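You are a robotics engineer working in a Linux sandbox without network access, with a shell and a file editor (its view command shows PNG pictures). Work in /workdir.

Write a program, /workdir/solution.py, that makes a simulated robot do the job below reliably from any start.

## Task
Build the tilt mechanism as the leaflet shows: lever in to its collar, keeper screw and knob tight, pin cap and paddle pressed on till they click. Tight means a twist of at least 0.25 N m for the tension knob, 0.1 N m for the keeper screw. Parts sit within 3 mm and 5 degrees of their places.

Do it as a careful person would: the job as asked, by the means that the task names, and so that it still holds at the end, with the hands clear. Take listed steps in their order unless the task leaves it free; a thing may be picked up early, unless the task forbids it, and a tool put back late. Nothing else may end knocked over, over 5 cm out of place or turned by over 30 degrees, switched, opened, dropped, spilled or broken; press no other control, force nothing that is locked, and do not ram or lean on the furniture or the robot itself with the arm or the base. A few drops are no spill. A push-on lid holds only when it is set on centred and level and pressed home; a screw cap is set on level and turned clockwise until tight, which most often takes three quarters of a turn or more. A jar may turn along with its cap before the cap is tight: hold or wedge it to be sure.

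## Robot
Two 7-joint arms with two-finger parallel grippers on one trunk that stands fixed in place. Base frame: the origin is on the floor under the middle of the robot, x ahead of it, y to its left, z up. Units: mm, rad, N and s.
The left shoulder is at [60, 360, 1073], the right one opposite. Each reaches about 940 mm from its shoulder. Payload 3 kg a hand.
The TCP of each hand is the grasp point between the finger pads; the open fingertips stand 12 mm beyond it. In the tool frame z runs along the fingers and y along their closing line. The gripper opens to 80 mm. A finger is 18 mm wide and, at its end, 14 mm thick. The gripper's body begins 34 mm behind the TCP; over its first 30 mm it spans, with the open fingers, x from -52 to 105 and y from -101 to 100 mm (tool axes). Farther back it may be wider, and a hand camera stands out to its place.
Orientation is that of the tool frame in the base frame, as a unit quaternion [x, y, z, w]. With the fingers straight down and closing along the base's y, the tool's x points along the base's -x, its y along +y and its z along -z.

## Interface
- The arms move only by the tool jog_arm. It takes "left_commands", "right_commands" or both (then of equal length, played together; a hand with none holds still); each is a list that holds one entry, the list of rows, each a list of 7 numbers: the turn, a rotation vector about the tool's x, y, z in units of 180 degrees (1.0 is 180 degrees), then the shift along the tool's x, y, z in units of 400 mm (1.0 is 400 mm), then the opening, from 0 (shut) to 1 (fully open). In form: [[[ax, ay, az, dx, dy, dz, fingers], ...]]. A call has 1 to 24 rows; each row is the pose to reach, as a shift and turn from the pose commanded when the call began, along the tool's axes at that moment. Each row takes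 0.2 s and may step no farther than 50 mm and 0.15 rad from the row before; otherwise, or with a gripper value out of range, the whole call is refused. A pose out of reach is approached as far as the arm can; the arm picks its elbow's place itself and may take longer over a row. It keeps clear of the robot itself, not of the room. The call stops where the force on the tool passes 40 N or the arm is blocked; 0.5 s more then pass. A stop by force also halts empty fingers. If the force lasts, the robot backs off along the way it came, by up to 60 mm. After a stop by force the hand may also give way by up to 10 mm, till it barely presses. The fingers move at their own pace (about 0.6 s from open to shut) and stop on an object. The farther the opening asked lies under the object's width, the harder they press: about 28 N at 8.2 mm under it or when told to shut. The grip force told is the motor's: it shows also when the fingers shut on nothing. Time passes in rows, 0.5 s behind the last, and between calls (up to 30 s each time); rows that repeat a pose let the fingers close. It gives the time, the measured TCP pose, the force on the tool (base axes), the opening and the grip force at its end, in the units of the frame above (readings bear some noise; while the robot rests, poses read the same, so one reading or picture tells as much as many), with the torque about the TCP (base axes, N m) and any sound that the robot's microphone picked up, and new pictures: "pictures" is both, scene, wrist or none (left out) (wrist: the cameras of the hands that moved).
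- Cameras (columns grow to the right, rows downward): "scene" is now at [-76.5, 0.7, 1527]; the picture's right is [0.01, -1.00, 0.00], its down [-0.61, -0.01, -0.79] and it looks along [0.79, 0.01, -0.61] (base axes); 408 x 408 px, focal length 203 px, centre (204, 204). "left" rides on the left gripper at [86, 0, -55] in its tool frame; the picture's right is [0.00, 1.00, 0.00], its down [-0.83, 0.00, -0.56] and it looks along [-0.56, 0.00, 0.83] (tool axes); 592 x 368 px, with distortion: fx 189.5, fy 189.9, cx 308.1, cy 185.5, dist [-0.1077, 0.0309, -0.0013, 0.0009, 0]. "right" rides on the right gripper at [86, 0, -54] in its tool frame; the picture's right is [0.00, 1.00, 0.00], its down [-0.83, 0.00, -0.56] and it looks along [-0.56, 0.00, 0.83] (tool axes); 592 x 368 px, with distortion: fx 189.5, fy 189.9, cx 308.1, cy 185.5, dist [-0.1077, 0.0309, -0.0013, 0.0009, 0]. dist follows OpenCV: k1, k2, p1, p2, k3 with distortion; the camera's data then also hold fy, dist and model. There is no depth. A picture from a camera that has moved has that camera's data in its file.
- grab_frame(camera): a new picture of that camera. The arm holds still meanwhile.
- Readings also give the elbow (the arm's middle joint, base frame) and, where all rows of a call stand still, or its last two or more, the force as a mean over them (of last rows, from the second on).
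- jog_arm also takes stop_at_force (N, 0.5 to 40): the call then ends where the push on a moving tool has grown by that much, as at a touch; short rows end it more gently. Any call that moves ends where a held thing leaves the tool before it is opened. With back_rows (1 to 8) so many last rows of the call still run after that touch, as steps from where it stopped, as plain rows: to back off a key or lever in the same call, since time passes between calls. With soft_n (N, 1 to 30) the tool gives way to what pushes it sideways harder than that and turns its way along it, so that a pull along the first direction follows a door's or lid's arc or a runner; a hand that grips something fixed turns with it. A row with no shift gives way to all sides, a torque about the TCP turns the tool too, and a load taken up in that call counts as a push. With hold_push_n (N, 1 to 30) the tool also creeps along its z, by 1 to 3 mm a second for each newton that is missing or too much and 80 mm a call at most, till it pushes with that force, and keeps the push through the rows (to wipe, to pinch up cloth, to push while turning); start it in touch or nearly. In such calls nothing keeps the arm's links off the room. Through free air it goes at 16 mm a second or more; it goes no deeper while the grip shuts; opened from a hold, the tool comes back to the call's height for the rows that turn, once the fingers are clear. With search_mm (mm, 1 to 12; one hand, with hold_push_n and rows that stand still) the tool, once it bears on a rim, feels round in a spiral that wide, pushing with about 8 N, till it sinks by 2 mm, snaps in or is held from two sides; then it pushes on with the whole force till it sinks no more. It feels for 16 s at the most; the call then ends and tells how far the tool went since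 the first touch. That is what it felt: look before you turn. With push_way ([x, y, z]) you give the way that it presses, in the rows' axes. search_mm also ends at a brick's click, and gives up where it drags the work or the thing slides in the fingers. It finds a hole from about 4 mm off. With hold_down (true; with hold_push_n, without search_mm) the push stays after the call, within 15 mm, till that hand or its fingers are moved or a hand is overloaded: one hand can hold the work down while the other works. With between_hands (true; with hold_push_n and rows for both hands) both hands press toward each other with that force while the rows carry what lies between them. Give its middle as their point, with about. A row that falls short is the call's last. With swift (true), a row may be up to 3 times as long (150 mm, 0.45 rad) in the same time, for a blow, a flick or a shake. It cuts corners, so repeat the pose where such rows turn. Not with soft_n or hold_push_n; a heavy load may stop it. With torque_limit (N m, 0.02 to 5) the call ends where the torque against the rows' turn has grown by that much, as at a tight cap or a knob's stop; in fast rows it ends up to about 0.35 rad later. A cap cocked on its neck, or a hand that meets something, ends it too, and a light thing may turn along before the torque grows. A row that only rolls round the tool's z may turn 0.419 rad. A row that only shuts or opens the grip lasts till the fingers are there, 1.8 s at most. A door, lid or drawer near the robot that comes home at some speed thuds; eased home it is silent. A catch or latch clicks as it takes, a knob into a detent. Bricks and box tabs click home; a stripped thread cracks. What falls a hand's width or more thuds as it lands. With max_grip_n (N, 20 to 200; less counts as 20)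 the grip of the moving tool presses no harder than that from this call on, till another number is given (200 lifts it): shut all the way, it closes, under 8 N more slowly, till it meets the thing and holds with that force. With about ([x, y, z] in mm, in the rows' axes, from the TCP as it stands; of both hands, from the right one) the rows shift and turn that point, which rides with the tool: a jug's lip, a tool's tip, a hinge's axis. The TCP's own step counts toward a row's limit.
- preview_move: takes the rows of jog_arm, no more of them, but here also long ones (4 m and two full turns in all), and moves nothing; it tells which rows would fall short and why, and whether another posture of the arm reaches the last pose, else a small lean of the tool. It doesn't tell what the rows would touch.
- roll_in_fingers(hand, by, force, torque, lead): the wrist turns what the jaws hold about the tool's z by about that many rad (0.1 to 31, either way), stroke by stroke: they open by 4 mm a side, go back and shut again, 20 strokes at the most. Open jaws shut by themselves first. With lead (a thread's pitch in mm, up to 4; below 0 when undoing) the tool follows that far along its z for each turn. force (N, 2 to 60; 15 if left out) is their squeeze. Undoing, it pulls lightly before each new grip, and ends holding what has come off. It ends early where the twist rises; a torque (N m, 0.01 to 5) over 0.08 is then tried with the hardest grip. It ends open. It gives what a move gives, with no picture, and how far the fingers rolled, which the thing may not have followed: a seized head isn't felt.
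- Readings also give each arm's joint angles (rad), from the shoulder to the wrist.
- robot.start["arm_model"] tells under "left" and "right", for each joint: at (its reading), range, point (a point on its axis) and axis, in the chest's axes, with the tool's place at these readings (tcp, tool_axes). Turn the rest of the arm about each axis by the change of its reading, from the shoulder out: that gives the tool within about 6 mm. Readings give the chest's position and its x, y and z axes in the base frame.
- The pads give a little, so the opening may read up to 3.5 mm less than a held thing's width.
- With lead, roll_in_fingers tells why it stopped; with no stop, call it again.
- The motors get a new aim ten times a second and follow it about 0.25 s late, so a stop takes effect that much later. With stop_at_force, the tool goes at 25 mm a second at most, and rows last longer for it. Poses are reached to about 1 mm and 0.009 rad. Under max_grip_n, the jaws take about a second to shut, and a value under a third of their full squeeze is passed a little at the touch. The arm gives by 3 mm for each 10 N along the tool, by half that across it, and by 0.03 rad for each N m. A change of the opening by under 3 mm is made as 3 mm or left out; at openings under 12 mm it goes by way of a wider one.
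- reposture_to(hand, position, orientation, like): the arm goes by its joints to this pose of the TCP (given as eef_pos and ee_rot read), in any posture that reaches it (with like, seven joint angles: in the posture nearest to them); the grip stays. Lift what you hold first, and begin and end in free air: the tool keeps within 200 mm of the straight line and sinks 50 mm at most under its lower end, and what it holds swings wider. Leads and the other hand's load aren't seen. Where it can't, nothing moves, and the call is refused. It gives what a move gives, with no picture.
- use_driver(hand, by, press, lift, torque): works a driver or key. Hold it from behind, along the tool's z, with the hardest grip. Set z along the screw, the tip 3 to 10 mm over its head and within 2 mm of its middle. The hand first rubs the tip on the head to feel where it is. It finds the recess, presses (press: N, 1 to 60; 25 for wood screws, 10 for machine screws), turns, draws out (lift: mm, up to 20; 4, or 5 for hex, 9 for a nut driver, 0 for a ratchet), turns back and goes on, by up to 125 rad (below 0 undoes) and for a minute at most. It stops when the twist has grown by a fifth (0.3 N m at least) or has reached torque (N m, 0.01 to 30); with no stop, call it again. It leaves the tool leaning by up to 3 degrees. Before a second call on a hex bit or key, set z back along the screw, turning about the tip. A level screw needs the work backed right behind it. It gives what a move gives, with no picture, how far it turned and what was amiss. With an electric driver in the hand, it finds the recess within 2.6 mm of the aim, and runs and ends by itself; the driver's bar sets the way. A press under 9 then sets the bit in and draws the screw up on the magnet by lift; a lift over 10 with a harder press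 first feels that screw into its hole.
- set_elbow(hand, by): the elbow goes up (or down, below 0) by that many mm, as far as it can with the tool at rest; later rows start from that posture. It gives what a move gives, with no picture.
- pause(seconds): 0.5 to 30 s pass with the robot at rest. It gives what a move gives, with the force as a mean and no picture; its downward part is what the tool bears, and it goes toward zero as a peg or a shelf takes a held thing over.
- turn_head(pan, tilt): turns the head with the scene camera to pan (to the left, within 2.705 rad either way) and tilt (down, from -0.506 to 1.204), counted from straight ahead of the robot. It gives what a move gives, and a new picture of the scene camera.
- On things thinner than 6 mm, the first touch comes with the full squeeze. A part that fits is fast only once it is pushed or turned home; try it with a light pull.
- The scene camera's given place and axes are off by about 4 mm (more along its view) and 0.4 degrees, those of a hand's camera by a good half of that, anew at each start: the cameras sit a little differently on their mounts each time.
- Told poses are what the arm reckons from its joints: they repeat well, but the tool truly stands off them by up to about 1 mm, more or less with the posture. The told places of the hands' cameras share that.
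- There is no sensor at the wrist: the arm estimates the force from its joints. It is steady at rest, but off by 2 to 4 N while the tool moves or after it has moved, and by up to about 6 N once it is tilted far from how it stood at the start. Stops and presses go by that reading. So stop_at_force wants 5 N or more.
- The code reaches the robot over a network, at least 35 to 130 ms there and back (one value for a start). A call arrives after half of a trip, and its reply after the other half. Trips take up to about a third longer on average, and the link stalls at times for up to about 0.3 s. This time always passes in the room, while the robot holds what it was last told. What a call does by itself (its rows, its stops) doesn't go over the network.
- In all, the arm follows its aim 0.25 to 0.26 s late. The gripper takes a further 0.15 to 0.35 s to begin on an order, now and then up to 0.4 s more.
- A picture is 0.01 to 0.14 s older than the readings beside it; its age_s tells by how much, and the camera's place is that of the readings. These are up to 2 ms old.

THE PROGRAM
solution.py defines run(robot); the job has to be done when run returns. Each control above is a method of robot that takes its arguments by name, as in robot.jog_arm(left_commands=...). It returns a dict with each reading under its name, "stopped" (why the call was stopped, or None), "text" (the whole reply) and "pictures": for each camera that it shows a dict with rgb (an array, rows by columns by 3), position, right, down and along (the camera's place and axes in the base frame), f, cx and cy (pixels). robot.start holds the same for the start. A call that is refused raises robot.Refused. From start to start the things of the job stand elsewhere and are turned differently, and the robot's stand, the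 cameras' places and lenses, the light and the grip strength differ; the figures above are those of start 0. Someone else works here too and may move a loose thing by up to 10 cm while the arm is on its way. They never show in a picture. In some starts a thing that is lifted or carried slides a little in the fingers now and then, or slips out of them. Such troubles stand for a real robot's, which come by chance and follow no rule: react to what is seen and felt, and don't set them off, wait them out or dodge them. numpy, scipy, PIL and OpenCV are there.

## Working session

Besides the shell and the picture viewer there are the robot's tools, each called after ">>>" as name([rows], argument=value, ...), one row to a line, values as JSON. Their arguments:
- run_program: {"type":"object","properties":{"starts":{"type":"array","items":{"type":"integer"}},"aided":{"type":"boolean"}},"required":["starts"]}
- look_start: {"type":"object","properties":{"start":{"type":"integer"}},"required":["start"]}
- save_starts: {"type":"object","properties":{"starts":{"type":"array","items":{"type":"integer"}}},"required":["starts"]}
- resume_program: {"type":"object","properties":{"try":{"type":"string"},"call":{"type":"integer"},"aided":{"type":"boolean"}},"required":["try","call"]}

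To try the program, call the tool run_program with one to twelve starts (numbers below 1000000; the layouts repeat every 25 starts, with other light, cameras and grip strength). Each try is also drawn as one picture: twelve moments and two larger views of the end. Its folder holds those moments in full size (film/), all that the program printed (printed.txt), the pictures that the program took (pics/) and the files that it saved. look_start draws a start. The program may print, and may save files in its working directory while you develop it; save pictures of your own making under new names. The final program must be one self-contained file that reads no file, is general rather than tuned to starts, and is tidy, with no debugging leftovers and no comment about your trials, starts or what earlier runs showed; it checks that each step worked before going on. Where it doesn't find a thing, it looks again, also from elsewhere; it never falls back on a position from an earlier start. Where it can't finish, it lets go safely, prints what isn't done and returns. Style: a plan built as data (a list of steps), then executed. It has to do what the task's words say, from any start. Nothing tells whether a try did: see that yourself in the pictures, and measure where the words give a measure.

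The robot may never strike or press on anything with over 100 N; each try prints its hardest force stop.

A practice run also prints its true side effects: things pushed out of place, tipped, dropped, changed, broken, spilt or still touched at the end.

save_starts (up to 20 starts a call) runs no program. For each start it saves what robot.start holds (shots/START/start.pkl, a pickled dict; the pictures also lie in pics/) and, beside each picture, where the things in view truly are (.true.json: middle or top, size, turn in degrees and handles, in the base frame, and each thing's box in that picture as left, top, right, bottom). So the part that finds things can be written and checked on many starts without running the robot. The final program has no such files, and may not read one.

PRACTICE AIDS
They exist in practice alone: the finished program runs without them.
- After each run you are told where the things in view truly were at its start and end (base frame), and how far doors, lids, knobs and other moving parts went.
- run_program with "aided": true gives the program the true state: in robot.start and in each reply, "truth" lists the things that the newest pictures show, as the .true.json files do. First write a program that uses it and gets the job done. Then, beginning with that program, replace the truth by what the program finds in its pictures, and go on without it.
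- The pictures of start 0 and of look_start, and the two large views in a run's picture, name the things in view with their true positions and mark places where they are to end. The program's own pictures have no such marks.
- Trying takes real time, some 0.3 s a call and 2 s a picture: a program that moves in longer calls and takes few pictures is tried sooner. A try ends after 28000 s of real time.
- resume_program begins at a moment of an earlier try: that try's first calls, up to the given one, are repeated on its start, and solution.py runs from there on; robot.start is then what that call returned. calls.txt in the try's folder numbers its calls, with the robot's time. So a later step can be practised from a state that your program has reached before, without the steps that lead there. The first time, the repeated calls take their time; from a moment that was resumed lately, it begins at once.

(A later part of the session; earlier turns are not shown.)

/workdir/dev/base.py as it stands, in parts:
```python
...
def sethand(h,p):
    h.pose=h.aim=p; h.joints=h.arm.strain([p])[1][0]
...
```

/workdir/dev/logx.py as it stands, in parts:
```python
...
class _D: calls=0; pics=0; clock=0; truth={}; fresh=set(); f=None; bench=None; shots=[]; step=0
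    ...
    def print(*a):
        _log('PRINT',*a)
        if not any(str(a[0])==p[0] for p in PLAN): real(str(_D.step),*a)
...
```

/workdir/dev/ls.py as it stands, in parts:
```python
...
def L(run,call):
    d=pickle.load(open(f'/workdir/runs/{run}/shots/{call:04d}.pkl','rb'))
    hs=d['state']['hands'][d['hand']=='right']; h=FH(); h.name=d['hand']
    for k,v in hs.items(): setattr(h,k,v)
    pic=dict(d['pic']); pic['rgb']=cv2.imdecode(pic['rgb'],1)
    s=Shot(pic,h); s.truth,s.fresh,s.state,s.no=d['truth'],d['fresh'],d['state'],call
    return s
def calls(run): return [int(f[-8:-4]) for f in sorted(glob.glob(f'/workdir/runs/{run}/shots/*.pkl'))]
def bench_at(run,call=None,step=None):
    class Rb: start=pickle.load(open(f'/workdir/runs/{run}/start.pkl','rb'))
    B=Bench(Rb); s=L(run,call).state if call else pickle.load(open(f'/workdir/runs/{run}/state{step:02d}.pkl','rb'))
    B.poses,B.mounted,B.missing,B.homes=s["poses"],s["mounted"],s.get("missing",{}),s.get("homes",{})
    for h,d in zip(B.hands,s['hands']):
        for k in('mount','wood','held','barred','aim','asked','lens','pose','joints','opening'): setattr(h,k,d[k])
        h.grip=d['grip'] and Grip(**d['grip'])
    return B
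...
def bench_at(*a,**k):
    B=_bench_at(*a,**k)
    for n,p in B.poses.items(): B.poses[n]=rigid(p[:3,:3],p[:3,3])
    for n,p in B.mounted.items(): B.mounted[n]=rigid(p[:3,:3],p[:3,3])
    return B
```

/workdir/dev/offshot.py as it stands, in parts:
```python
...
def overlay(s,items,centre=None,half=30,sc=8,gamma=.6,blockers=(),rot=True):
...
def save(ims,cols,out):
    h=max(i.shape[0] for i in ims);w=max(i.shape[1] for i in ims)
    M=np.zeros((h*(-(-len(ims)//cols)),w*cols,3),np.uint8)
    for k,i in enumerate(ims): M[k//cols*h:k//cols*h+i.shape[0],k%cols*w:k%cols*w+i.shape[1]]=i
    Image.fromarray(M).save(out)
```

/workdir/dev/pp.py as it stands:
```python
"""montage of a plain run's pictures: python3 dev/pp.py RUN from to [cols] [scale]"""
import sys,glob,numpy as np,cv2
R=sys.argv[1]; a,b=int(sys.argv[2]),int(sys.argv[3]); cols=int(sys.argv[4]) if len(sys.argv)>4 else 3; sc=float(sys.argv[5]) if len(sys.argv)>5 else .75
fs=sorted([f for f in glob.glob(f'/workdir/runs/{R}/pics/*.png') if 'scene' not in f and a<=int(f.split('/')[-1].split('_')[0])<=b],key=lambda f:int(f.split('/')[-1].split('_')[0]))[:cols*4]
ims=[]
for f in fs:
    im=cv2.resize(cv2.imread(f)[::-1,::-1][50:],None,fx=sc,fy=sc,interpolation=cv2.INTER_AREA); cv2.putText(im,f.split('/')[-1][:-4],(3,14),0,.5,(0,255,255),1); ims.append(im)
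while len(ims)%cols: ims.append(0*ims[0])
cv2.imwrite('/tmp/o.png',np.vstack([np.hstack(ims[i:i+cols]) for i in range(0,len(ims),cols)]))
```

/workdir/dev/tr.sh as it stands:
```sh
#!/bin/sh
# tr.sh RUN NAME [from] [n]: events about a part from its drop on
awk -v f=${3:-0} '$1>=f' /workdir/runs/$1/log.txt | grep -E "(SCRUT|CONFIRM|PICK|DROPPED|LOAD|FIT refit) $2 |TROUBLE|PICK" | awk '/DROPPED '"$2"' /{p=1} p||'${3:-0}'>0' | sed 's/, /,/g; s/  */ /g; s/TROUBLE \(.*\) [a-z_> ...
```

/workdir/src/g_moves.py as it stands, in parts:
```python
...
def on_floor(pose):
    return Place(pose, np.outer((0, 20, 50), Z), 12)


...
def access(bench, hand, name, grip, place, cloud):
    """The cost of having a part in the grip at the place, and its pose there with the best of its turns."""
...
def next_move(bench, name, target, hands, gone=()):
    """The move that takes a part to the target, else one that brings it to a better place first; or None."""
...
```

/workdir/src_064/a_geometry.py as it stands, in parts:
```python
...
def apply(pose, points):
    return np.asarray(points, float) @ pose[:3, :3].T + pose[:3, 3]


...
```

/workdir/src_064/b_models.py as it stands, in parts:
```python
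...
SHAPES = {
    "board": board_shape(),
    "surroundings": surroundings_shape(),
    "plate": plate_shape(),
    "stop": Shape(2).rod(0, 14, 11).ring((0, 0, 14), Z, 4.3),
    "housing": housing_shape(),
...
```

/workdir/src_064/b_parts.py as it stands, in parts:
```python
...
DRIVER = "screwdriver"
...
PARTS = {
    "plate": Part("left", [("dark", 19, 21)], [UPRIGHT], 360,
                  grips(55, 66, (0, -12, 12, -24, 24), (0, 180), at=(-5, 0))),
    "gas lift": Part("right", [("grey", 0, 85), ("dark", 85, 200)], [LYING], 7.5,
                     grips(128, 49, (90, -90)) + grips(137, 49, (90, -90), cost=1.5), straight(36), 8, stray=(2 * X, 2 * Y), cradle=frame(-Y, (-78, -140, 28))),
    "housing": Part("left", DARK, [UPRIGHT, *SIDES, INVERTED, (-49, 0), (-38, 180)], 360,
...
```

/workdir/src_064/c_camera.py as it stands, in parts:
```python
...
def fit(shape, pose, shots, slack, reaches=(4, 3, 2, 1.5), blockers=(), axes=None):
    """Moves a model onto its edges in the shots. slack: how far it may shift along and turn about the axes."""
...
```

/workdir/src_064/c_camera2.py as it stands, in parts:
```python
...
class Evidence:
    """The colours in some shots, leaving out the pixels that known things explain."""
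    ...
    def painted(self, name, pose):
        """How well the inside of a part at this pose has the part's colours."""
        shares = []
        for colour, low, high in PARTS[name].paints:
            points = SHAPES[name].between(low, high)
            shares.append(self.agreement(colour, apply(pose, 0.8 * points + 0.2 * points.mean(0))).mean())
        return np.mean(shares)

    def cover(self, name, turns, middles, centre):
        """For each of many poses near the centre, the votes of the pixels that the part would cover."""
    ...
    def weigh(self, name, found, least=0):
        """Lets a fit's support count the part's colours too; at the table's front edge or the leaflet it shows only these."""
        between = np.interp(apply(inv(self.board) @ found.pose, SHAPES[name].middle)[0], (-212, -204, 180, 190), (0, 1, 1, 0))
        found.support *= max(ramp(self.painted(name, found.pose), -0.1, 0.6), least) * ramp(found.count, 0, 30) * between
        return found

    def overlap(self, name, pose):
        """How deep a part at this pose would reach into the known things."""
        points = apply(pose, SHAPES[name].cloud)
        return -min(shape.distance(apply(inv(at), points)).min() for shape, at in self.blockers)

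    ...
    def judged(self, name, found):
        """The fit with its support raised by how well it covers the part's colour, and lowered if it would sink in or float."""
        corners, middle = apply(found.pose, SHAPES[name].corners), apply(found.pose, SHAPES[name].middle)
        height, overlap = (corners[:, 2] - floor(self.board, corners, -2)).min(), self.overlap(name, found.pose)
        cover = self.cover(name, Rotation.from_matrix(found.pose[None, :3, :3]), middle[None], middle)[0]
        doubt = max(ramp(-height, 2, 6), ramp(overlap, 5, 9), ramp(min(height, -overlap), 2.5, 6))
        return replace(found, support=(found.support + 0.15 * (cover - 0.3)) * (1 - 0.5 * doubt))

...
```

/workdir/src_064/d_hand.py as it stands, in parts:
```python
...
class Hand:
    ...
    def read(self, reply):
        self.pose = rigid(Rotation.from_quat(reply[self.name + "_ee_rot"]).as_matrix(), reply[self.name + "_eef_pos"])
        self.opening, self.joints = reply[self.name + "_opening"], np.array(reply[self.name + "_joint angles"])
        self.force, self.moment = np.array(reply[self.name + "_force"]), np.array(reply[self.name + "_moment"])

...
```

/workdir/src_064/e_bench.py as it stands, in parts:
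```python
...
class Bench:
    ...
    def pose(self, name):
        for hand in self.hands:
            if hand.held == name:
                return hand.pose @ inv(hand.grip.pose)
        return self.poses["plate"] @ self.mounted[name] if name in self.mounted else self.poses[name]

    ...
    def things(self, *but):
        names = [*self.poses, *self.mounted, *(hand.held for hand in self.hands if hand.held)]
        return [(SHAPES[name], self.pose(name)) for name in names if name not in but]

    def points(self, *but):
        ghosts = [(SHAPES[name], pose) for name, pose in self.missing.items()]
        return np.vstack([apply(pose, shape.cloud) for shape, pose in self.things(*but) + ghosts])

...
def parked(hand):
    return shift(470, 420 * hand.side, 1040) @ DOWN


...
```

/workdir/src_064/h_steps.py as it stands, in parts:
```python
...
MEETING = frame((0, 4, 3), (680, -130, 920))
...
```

```bash
cd /workdir; grep -n "FROM_BEHIND\|FROM_ASIDE\|^MEETING" src/h_steps.py | head -4 | cut -c1-250; for r in runs/0{58,59,60,63,64}_*; do awk -v r=${r#runs/} '/CONFIRM screwdriver True/{for(i=1;i<=NF;i++) if($i=="tilt") t=$(i+1)} /PICK screwdriver/{h=$5; g=$7; s=""} /pick>.*fingers/&&/driver/{for(i=1;i<=NF;i++) if($i=="op") o=$(i+1)} /take_driver>hand_over>.*fingers/{for(i=1;i<=NF;i++) if($i=="op" && $(i+1)<38 && $3=="l") s=s" "$(i+1)} /take_driver>hand_over.*(let_go|TROUBLE)|TROUBLE.*hand_over/{if(s!="") print r,"tilt",t,h,g,"R",o,"L",s; s=""}' $r/log.txt; done | awk '{k=$3" "$NF; if(NF>9||$3!=prev) print; prev=$3}' | head -60
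```

```text
15:MEETING = frame((0, 4, 3), (680, -130, 920))
16:FROM_BEHIND, FROM_ASIDE = grips(180, 29.2, (0,), (90, 270)), PARTS[DRIVER].grips[:2]
312:        hand_over(bench, bench.left, FROM_ASIDE)
321:        hand_over(bench, bench.right, [replace(grip, pose=flats @ grip.pose) for grip in FROM_BEHIND])
058_start50 tilt 79 left 2 R 28.9 L  31.3 32.5 32.4 33.1 33.1 31.5
058_start50 tilt 0 left 2 R 31.5 L  29.0
059_start69 tilt 157 right 0 R 33.3 L  29.1
059_start69 tilt 22 left 2 R 31.8 L  29.1
059_start76 tilt 0 right 0 R 33.1 L  28.8
059_start77 tilt 22 right 0 R 31.6 L  28.9
059_start77 tilt 157 left 2 R 32.7 L  29.2
059_start78 tilt 0 right 0 R 32.3 L  28.7
059_start81 tilt 157 right 0 R 33.2 L  29.0
060_start83 tilt 101 right 0 R 29.2 L  31.5 32.5 32.5 33.2 33.2 31.5
060_start84 tilt 0 right 0 R 33.0 L  28.9
060_start88 tilt 79 left 2 R 28.8 L  31.4 32.2 32.6 33.3 33.3 31.4
060_start89 tilt 0 right 0 R 32.5 L  28.8
064_start125 tilt 125 right 3 R 30.7 L  33.5 33.3 33.0 32.8 32.1 33.5
064_start125 tilt 137 right 0 R 32.8 L  32.5 32.8 33.0 33.0 33.3 32.5
064_start125 tilt 137 right 0 R 32.9 L  32.5 32.9 33.0 33.0 33.3 32.5
064_start125 tilt 137 right 0 R 32.8 L  32.5 32.8 33.0 33.0 33.3 32.5
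064_start125 tilt 137 right 0 R 32.8 L  32.5 32.8 33.0 33.0 33.3 32.5
064_start125 tilt 137 right 0 R 32.9 L  32.5 32.8 33.0 33.0 33.3 32.5
064_start131 tilt 173 right 0 R 31.7 L  29.0
064_start131 tilt 101 left 4 R 29.0 L  31.8 32.3 33.1 33.6 33.8 32.0
064_start132 tilt 22 right 0 R 32.8 L  29.0
064_start133 tilt 173 right 1 R 31.3 L  28.8
064_start135 tilt 0 right 0 R 32.9 L  29.0
064_start135 tilt 173 left 4 R 31.5 L  29.1
```

```bash
cd /workdir; sed -n '/^def stroke/,$p' src/h_steps.py
```

```text
def stroke(bench, hand, stray):
    """Winds the screwdriver back, sets its tip on the screw, presses, turns it by three quarters and lifts it.

    stray is how far the tip has moved in the tool's frame since it was seen; the turn takes that back.
    Returns the tip's height over the driven screw's top, whether the screw bore a firm twist, and the new stray.
    """
    back = np.degrees(hand.arm.limits[6, 1] - 0.5 - hand.joints[6])
    shares = np.r_[np.linspace(0, 1, int(abs(back) / 18) + 2)[1:], 1]
    hand.rows([about(hand.aim, bench.pose(DRIVER)[:3, 3], turn(Z, share * back)) for share in shares], swift=True)
    take_aim(bench, hand)
    hand.aim, hand.doubt = hand.pose, np.zeros(2)
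    spot, yaw = screw_top(bench)[:3, 3], heading(bench.pose(DRIVER))
    aimed = lambda: hand.aim @ inv(hand.grip.pose)
    turned = lambda: (yaw - heading(aimed()) + 30) % 360 - 30
    at = lambda z, degrees: shift(*spot[:2], z) @ turn(Z, yaw - degrees) @ hand.grip.pose @ shift(stray * (degrees / 270 - 1))
    twist = lambda steps, **limit: hand.rows([at(aimed()[2, 3], turned() + step) for step in steps], hold_push_n=10, **limit)

    hand.feel(at(aimed()[2, 3] - 3, 0), at(spot[2] - 6, 0), force=5, step=1.5)
    twist([0] * 3)
    tight = False
    for _ in range(8):
        if tight or turned() > 260 or not hand.bears(hand.grip):
            break
        if twist(np.arange(4, 272 - turned(), 4)[:23], torque_limit=0.3)["stopped"] or hand.moment[2] > 0.3:
            twist([0, 0, 0, 3, 6, 9, 12, 12, 12])
            tight = hand.moment[2] > 0.4
    if tight:
        twist([-4, -8])
    height = bench.pose(DRIVER)[2, 3] - spot[2]
    take_aim(bench, hand)
    stray = 0.6 * np.r_[(screw_top(bench) - bench.pose(DRIVER))[:2, 3], 0] @ hand.pose[:3, :3]  # the rest springs back
    hand.rise(12)
    return height, tight, stray


def turn_down(bench, hand, stray):
    """Makes strokes while each one sinks by what the thread allows; returns how many, and whether the screw is tight."""
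    before = None
    for count in itertools.count(1):
        height, tight, stray = stroke(bench, hand, stray)
        gain, before = min(LOOSE - height, STROKE_LEAD) if count == 1 else before - height, height
        if not hand.bears(hand.grip):
            raise Trouble("the screwdriver has left the fingers")
        if tight or height < DRIVEN[0] or not 0.2 < gain / STROKE_LEAD < 2.2:
            return count, tight and DRIVEN[0] < height < DRIVEN[1]


def drive_screw(bench):
    """Turns the keeper screw in till it is down and tight. Where the strokes stop gaining, the tip is measured anew."""
    misses = 0
    while misses < 6:
        take_driver(bench)
        approach(bench, bench.left, Place(screw_top(bench), np.outer((12, 26), Z), 0))
        strokes, tight = turn_down(bench, bench.left, NUDGES[int(misses)])
        if tight:
            bench.mounted["screw"], bench.screw_tight = SEATS["screw"], True
            return bench.left.line(shift(0, 0, 25) @ bench.left.aim, step=10)
        misses += 1 if strokes < 3 else 0.2
    raise Trouble("the keeper screw is not down and tight")


def return_driver(bench):
    home = bench.homes.get(DRIVER)
    if home is None:
        return
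    if bench.left.held == DRIVER:
        hand_over(bench, bench.left, FROM_ASIDE)
    else:
        pick_driver(bench)
    places = [on_floor(shift(-nearer, 0, up) @ home) for nearer in (0, 8, 16, 24) for up in (0, 4)]  # it may have lain at the edge of reach
    costs = [access(bench, bench.right, DRIVER, bench.right.move.grip, place, bench.cloud(bench.right))[0] for place in places]
    set_down(bench, bench.right, places[np.argmin(costs + 0.7 * np.arange(len(places)))])
    locate(bench, DRIVER)
    there = bench.poses[DRIVER]
    if norm(bench.middle(DRIVER) - apply(home, SHAPES[DRIVER].middle)) > 38 or angle(there[:3, 2], home[:3, 2]) > 20:
        raise Trouble("the screwdriver is not back in its place")
    del bench.homes[DRIVER]


def withdraw(bench):
    for hand in bench.hands:
        bench.park(hand)


# ---------------------------------------------------------------- the plan

PLAN = [
    ("find the parts", survey),
    ("bring the plate within reach of both hands", bring_plate),
    ("calibrate the hand cameras on the plate", calibrate_cameras),
    ("set the rubber stop on its peg", mount, "stop"),
    ("lower the housing between the cheeks", mount, "housing"),
    ("push the pivot pin through", mount, "pin"),
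    ("press the pin cap on", press_on, "cap"),
    ("set the spring over the stud", mount, "spring"),
    ("set the sleeve over the spring", mount, "sleeve"),
    ("lay the washer on the spring", mount, "washer"),
    ("screw the tension knob on tight", screw_on_knob),
    ("push the lever in to its collar", mount, "lever"),
    ("set the keeper over the lever", mount, "keeper"),
    ("set the keeper screw in its hole", set_screw, "screw"),
    ("tighten the keeper screw", drive_screw),
    ("put the screwdriver back", return_driver),
    ("press the paddle on", press_on, "paddle"),
    ("stand the gas lift in the socket", mount, "gas lift"),
    ("take the hands away", withdraw),
]
TRIES = 7


def put_down(bench, hand):
    """Sets the load down where it came from, or else on a free spot."""
    name, cloud = hand.held, bench.cloud(hand)
    known = {"plate": [bench.board @ WORK], DRIVER: [bench.homes.get(DRIVER)]}.get(name, []) + [hand.move.source]
    free = (pose for spot in free_spots(bench, name) for pose in free_poses(bench, name, spot, PARTS[name].rests))
    for place in map(on_floor, itertools.chain(known, free)):
        if access(bench, hand, name, hand.move.grip, place, cloud)[0] < np.inf:
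            return set_down(bench, hand, place)
    raise Trouble(f"there is no place to set the {name} down")


def recover(bench):
    """After a trouble: notes what the hands have lost and sets down what they hold, except a screwdriver ready for use."""
    bench.watcher = None
    for hand in bench.hands:
        name = hand.held
        ready = name == DRIVER and hand.move.grip.pose[2, 2] < -0.99
        if hand.drift > 1.7 and name != "plate":
            bench.unwind(hand)
        if name and not hand.pinches():
            toppled = shift(bench.middle(name)) @ resting(name, *LYING)
            bench.poses[name] = grounded(name, toppled if ready else bench.pose(name), BOARD)
            hand.held = hand.grip = None
        elif name and not ready:
            put_down(bench, hand)
        elif name and not hand.bears(hand.grip):
            lay_driver(bench, hand)


def resume(bench, action):
    """Gets ready to try a step again; the keeper and its screw may have been upset as long as they are loose."""
    recover(bench)
    if action not in (drive_screw, return_driver) and bench.left.held:
        return_driver(bench)
    for name in ("keeper", "screw"):
        if name in bench.mounted and not bench.screw_tight:
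            check_seat(bench, bench.right, name)


def attempt(bench, action, *arguments):
    try:
        action(bench, *arguments)
        return True
    except Trouble as trouble:
        print(f"  trouble: {trouble}")
        return False


def give_up(bench, steps):
    for action in (recover, return_driver, withdraw):
        if "board" in bench.poses:
            any(attempt(bench, action) for _ in range(2))
    print("Not done: " + "; ".join(title for title, *_ in steps))


def run(robot):
    bench, index, failures, went_well = Bench(robot), 0, [0] * len(PLAN), True
    while index < len(PLAN):
        title, action, *part = PLAN[index]
        print(title)
        went_well = (went_well or attempt(bench, resume, action)) and attempt(bench, action, *part)
        failures[index] += not went_well
        if failures[index] == TRIES:
            return give_up(bench, PLAN[index:])
        undone = [i for i, (_, _, *part) in enumerate(PLAN[:index]) if part and part[0] not in bench.mounted]
        index = min(undone + [index + went_well])
    print("The tilt mechanism is built.")
```

```bash
cd /workdir; export OMP_NUM_THREADS=1; python3 dev/pp.py 064_start127 591 600 3 1.0 >/dev/null; grep -c . runs/064_start127/log.txt; awk '$1>=595 && $1<=660' runs/064_start127/log.txt | grep -E "CONFIRM|TROUBLE|SCRUT|EXAM" | cut -c1-170 | head -20
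```

```text
1376
 595 1309.5   SCRUT screwdriver [591, 593, 595] sup 0.42 err[3.5, 0.7, 3.1] tilt 137 [819.0, -184.0, 762.0] [-0.19, 0.98, 0.06]
 595 1309.5   CONFIRM screwdriver True sup 0.42 err[3.5, 0.7, 1.3] tilt 137 z [-0.19, 0.98, 0.07]
 600 1329.5   EXAM paddle sup 0.50 n 237 err[0.7, 0.5, -0.2] tilt 90
 600 1329.5   CONFIRM paddle True sup 0.50 err[0.7, 0.5, -0.3] tilt 90 z [0.01, -1.0, -0.0]
 600 1329.5 TROUBLE there is no way to take the paddle drive_screw>take_driver>pick_driver>fetch>set_aside>fetch
 608 1343.5   EXAM screwdriver sup 0.43 n 336 err[3.6, 0.1, 1.5] tilt 137
 608 1343.5   CONFIRM screwdriver True sup 0.43 err[3.6, 0.1, 1.3] tilt 137 z [-0.19, 0.98, 0.07]
 613 1354.4   EXAM paddle sup 0.51 n 235 err[0.8, 0.6, -0.0] tilt 90
 613 1354.4   CONFIRM paddle True sup 0.51 err[0.8, 0.6, -0.3] tilt 90 z [0.02, -1.0, -0.0]
 613 1354.4 TROUBLE there is no way to take the paddle drive_screw>take_driver>pick_driver>fetch>set_aside>fetch
 621 1369.0   EXAM screwdriver sup 0.46 n 336 err[3.7, 0.5, 1.4] tilt 137
 621 1369.0   CONFIRM screwdriver True sup 0.46 err[3.7, 0.5, 1.3] tilt 137 z [-0.19, 0.98, 0.07]
 650 1428.0   EXAM paddle sup 0.05 n 258 err[-8.3, -42.9, 28.8] tilt 90
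 650 1428.0   SCRUT paddle [648, 650] sup 0.52 err[0.1, 0.8, -0.3] tilt 90 [774.0, -148.0, 757.0] [0.06, -1.0, -0.0]
 653 1434.1   SCRUT paddle [648, 650, 653] sup 0.69 err[0.9, 1.0, -0.2] tilt 90 [775.0, -148.0, 757.0] [0.02, -1.0, -0.0]
 653 1434.1   CONFIRM paddle True sup 0.69 err[0.9, 1.0, -0.3] tilt 90 z [0.02, -1.0, -0.0]
 653 1434.1 TROUBLE there is no way to take the paddle drive_screw>take_driver>pick_driver>fetch>set_aside>fetch
```

View /tmp/o.png

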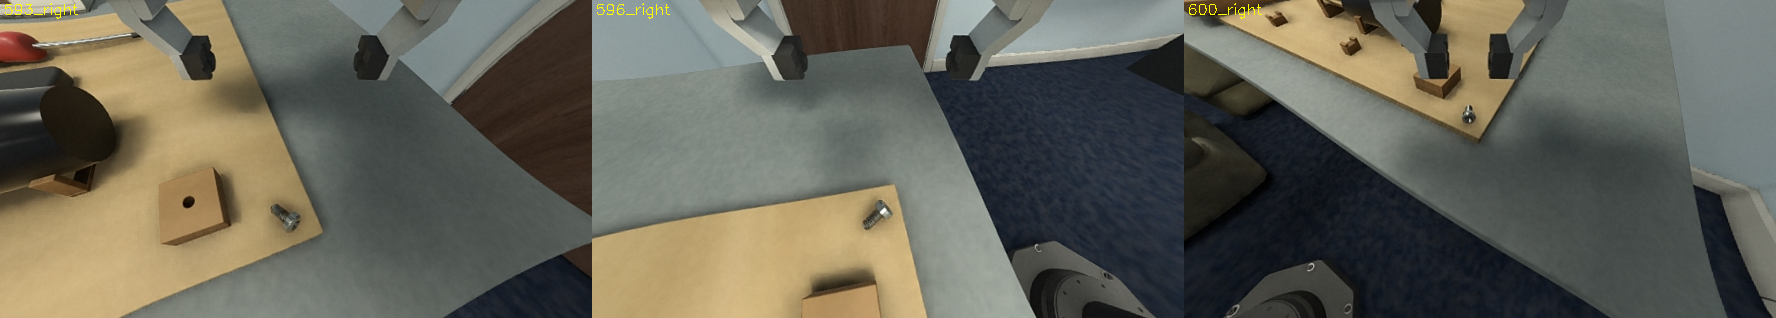

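```bash
cd /workdir; export OMP_NUM_THREADS=1; cat > /tmp/q11.py <<'E'
exec(open('dev/ls.py').read())
R='064_start127'; cs=[c for c in calls(R) if 590<c<612]; print(cs)
B=bench_at(R,cs[-2] if 0 else 606); S=[L(R,k) for k in (593,595,600)]
B=bench_at(R,600); print(sorted(B.poses),sorted(B.missing)); B.poses['paddle']=B.missing['paddle']
save([overlay(s,[(SHAPES[n],B.poses[n]) for n in(DRIVER,'paddle','gas lift')],np.array((790,-190,760.)),half=130,sc=2) for s in S],3,'/tmp/o.png')
for h in B.hands: sethand(h,parked(h))
for n,tg,gone in ((DRIVER,on_floor(MEETING),()),(DRIVER,on_floor(MEETING),('paddle',)),('paddle',None,()),('paddle',None,('gas lift',)),('paddle',None,(DRIVER,))):
    m=next_move(B,n,tg,[B.right],gone); print(n,gone,m and (m.hand.name,round(m.cost,1),m.grip.width))
for n in (DRIVER,'paddle'):
  src=on_floor(B.poses[n]); cl=B.points(n)
  for h in B.hands: print(n,h.name,[i for i,g in enumerate(PARTS[n].grips) if g.hand in(None,h.name) and access(B,h,n,g,src,cl)[0]<99])
E
python3 /tmp/q11.py
```

```text
[591, 593, 595, 598, 600, 602, 604, 606, 608, 611]
['board', 'gas lift', 'plate', 'screwdriver', 'surroundings'] ['paddle']
screwdriver () None
screwdriver ('paddle',) None
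paddle () None
paddle ('gas lift',) None
paddle ('screwdriver',) ('right', np.float64(0.5), 15)
screwdriver left []
screwdriver right []
paddle left []
paddle right []
```

View /tmp/o.png

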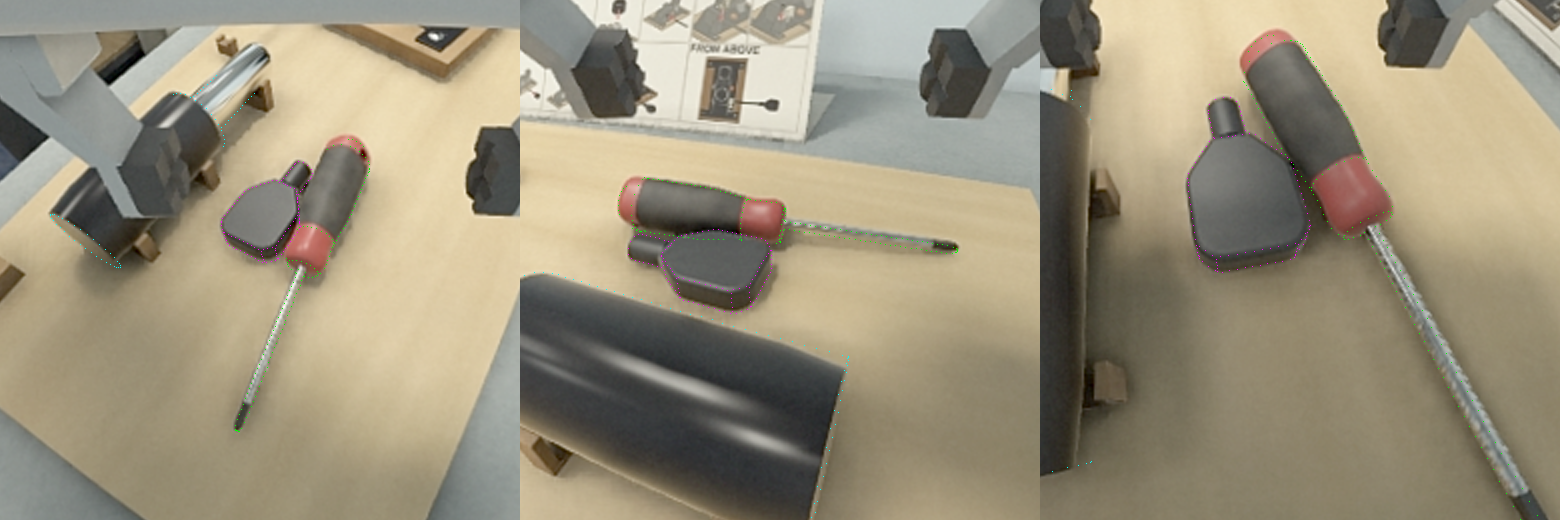

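```bash
cd /workdir; export OMP_NUM_THREADS=1; W=130 sh dev/tr.sh 064_start135 screwdriver 0 40 | grep -v "CONFIRM.*False" | head -24; echo; grep -n "STOP.*force\|STOP.*40\|FORCE" runs/064_start129/log.txt | cut -c1-260 | head -3; grep "TROUBLE" runs/064_start129/log.txt | tail -7 | head -3 | cut -c1-170;  W=130 sh dev/tr.sh 064_start129 screw 0 8; echo; W=170 sh dev/tr.sh 064_start126 knob 0 6; grep "no free way" runs/064_start126/log.txt | head -1; echo; W=130 sh dev/tr.sh 064_start130 sleeve 0 10; W=130 sh dev/tr.sh 064_start134 sleeve 0 5
```

```text
 616 1425.8 DROPPED screwdriver [733.1,235.7,974.0]
 616 1425.8 TR DROP screwdriver
 629 1450.4 SCRUT screwdriver [627,629] sup 0.10 err[8.7,2.7,-12.2] tilt 147 [741.0,153.0,783.0] [0.06,-0.95,0.32]
 631 1464.2 SCRUT screwdriver [627,629,631] sup 0.07 err[8.5,2.8,-12.0] tilt 147 [740.0,153.0,783.0] [0.07,-0.95,0.31]
 699 1629.5 TR the screwdriver is not to be found
 708 1648.6 SCRUT screwdriver [706,708] sup 0.05 err[14.0,3.6,-10.9] tilt 147 [746.0,154.0,784.0] [0.11,-0.95,0.28]
 778 1802.3 TR the screwdriver is not to be found
 787 1821.1 SCRUT screwdriver [785,787] sup 0.02 err[22.0,-4.9,-21.3] tilt 147 [754.0,145.0,774.0] [0.18,-0.95,0.24]
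 856 1975.1 TR the screwdriver is not to be found
 865 1994.8 SCRUT screwdriver [863,865] sup 0.13 err[0.1,1.6,3.6] tilt 147 [732.0,152.0,799.0] [-0.02,-0.88,0.47]
 867 2007.0 SCRUT screwdriver [863,865,867] sup 0.15 err[0.2,1.8,3.1] tilt 147 [732.0,152.0,798.0] [-0.03,-0.88,0.47]
 942 2179.0 SCRUT screwdriver [940,942] sup 0.11 err[0.6,1.9,3.0] tilt 147 [733.0,152.0,798.0] [-0.03,-0.88,0.47]
 944 2190.3 SCRUT screwdriver [940,942,944] sup 0.46 err[0.4,1.9,3.0] tilt 147 [732.0,152.0,798.0] [-0.03,-0.88,0.47]
 944 2190.3 CONFIRM screwdriver True sup 0.46 err[0.4,1.9,3.0] tilt 147 z [-0.03,-0.88,0.47]
 944 2190.3 PICK screwdriver left grip 9 w 33 lean 13 cost 7.3 to [918.1,229.6,751.6]
 948 2200.4 FIT refit screwdriver shots [948] sup 0.40 n 106 moved [-0.4,0.4,-0.0] turned [-0.0,0.0,0.2] err[0.0,2.3,3.0] tilt 147
 954 2214.3 LOAD screwdriver moved [-0.4,0.3,1.6] err[0.1,-0.2,5.9] tilt 171
 962 2227.7 CONFIRM screwdriver True sup 0.41 err[0.5,0.2,1.8] tilt 173 z [-1.0,-0.0,0.07]
 962 2227.7 PICK screwdriver left grip 4 w 33 lean 27 cost -0.3 to [680.0,-130.0,920.0]
 966 2235.3 FIT refit screwdriver shots [966] sup 0.39 n 102 moved [0.9,-0.1,0.0] turned [-0.0,0.0,-0.6] err[1.4,0.2,1.8] tilt 173
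 973 2252.7 LOAD screwdriver moved [0.0,0.1,-0.1] err[-0.6,0.9,-2.9] tilt 35
 985 2275.7 LOAD screwdriver moved [0.2,-0.8,0.5] err[-0.8,-1.0,-1.2] tilt 35
1103 2572.4 LOAD screwdriver moved [-0.6,-1.6,1.7] err[1.2,1.4,-3.0] tilt 34
1114 2597.8 LOAD screwdriver moved [0.2,-0.2,0.8] err[0.1,-1.6,-1.0] tilt 12

94:  53  107.9 l jog_ {left: 13, saf: 10} p [706.6, 156.5, 804.6] z [0.0, -0.0, -1.0] F [-2.0, 1.4, -15.3] op 66.0 q [0.2, 0.8, 0.1, 1.7, -0.1, 0.7, 0.2] STOP:stopped in row 13 (left hand): the force on the tool changed by as much as was asked; the commanded p
247: 147  296.0 l jog_ {left: 24, saf: 6} p [691.5, 158.4, 874.0] z [0.01, -0.0, -1.0] F [-0.5, 0.4, -2.9] op 39.0 q [0.5, 0.6, -0.3, 1.8, 0.2, 0.8, 1.6] STOP:stopped in row 18 (left hand): the force on the tool changed by as much as was asked; the commanded p
301: 179  367.3 l jog_ {left: 13, saf: 5} p [615.8, 638.2, 772.4] z [0.0, -0.0, -1.0] F [-0.4, 0.5, 1.1] op 54.3 q [-0.2, 0.7, -0.2, 1.9, 0.3, 0.6, -0.1] STOP:stopped in row 13 (left hand): the force on the tool changed by as much as was asked; the commanded p
 584 1359.5 TROUBLE DROP screw set_screw>mount>bring>fetch>pick
 604 1403.8 TROUBLE the right hand has no place to look from set_screw>mount>bring>fetch>locate>confirm>confirm>views>view
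 623 1452.6 TROUBLE the right hand has no place to look from set_screw>mount>bring>fetch>locate>confirm>confirm>views>view
 584 1359.5 DROPPED screw [756.4,-321.2,846.5]
 584 1359.5 TR DROP screw
 596 1382.4 SCRUT screw [591,594,596] sup 0.14 err[9.5,12.7,8.8] tilt 180 STALE [785.0,-346.0,757.0] [0.0,0.0,-1.0]
 596 1382.4 CONFIRM screw False sup 0.14 z 
 604 1403.8 TR the right hand has no place to look from
 615 1428.7 SCRUT screw [609,612,615] sup 0.10 err[14.0,10.7,-0.2] tilt 180 STALE [790.0,-348.0,748.0] [0.0,0.0,-1.0]
 615 1428.7 CONFIRM screw False sup 0.10 z 
 623 1452.6 TR the right hand has no place to look from

 457 918.6 DROPPED knob [559.8,496.2,852.5]
 457 918.6 TR DROP knob
 458 920.3 TR the left hand has no free way
 467 947.1 SCRUT knob [465,467] sup -0.01 err[-169.4,-61.5,753.4] tilt 180 [566.0,500.0,774.0] [-0.39,-0.36,0.85]
 467 947.1 CONFIRM knob False sup -0.01 z 
 531 1090.9 TR the knob is not to be found
 458  920.3 TROUBLE the left hand has no free way screw_on_knob>bring>sight_plate>views>view>travel>journey

 359 706.7 DROPPED sleeve [601.1,516.4,869.2]
 359 706.7 TR DROP sleeve
 368 724.2 SCRUT sleeve [366,368] sup 0.02 err[17.3,14.3,0.0] tilt 90 [567.0,504.0,763.0] [0.5,-0.86,0.0]
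 368 724.2 CONFIRM sleeve False sup 0.02 z 
 407 799.0 SCRUT sleeve [405,407] sup 0.04 err[16.5,-271.3,0.9] tilt 90 [567.0,219.0,764.0] [-0.9,0.01,-0.43]
 407 799.0 CONFIRM sleeve False sup 0.04 z 
 437 862.9 TR the sleeve is not to be found
 445 880.2 SCRUT sleeve [443,445] sup 0.04 err[18.9,3.3,0.0] tilt 90 [569.0,493.0,763.0] [1.0,0.07,0.0]
 445 880.2 CONFIRM sleeve False sup 0.04 z 
 484 954.9 SCRUT sleeve [482,484] sup -0.00 err[51.4,-272.7,13.8] tilt 90 [601.0,217.0,777.0] [-0.9,0.01,-0.43]
 364 733.7 DROPPED sleeve [593.4,273.9,897.9]
 364 733.7 TR DROP sleeve
 373 746.9 SCRUT sleeve [371,373] sup -0.02 err[88.3,-597.9,764.9] tilt 180 [513.0,267.0,783.0] [-0.99,0.0,-0.17]
 373 746.9 CONFIRM sleeve False sup -0.02 z 
 382 761.7 SCRUT sleeve [380,382] sup -0.02 err[101.2,-383.5,757.4] tilt 180 [526.0,482.0,775.0] [0.27,0.09,-0.96]
```

```bash
cd /workdir; export OMP_NUM_THREADS=1; grep "STOP" runs/064_start129/log.txt | grep -v "as much as was asked\|held thing" | cut -c1-420 | head; cat > /tmp/q12.py <<'E'
exec(open('dev/ls.py').read())
R='064_start135'; n=DRIVER; ims=[]
B=bench_at(R,944); P=bench_at(R,948).poses[n]
for cs in ((627,629,631),(706,708),(863,865,867),(940,942,944)):
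    S=[L(R,k) for k in cs]; E=Evidence(S,B.board,B.things(n)); m=apply(P,SHAPES[n].middle)
    f=fit(SHAPES[n],P,S,(4,4,4,8,8,8),blockers=E.blockers); raw=f.support; E.weigh(n,f); c=apply(f.pose,SHAPES[n].corners)
    print(cs,'raw %.2f weighed %.2f judged %.2f cover %.2f'%(raw,f.support,E.judged(n,f).support,E.cover(n,Rotation.from_matrix(f.pose[None,:3,:3]),m[None],m)[0]),'painted %.2f'%E.painted(n,f.pose),'h %.1f ov %.1f'%((c[:,2]-749).min(),E.overlap(n,f.pose)),f.count)
    if cs[0]==627: ims+=[overlay(s,[(SHAPES[n],f.pose)],m,half=110,sc=2) for s in S]
R='064_start130'; ims+=[overlay(L(R,k),[],np.array((550,490,763.)),half=110,sc=2) for k in(366,368,443)]
save(ims,3,'/tmp/o.png')
E
python3 /tmp/q12.py
```

```text
 503 1189.4 l roll {hand: left, by: 20, force: 30, torque: 0.4, lead: 1.5} p [774.9, 144.5, 852.0] z [0.01, 0.01, -1.0] F [-0.5, 1.3, 0.6] op 69.0 q [0.0, 0.9, 0.4, 1.3, -0.4, 1.0, -2.1] STOP:the twist at the wrist rose to the torque asked for ['fingers rolled: 2.356', 'strokes: 3', 'stopped: the twist at the wrist rose to the torque asked for'] screw_on_knob>work
 578 1349.9 r jog_ {right: 3} p [776.0, -357.0, 757.5] z [0.0, -0.42, -0.91] F [-1.3, 2.0, 3.3] op 3.4 q [-0.1, 1.0, 0.2, 1.3, -0.8, 1.0, -1.0] STOP:stopped in row 2 (right hand): the force on the tool passed its limit at 52 N (the readings are from after the stop); the commanded pose is now the measured one  set_screw>mount>bring>fetch>pick>pick>pick>fingers
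(627, 629, 631) raw 0.46 weighed 0.24 judged 0.20 cover 0.00 painted 0.26 h 0.7 ov 1.1 409
(706, 708) raw 0.48 weighed 0.26 judged 0.21 cover -0.01 painted 0.27 h 0.8 ov 0.6 247
(863, 865, 867) raw 0.47 weighed 0.26 judged 0.21 cover 0.01 painted 0.28 h 0.3 ov 0.7 402
(940, 942, 944) raw 0.51 weighed 0.51 judged 0.47 cover 0.07 painted 0.62 h 0.7 ov 0.9 458
```

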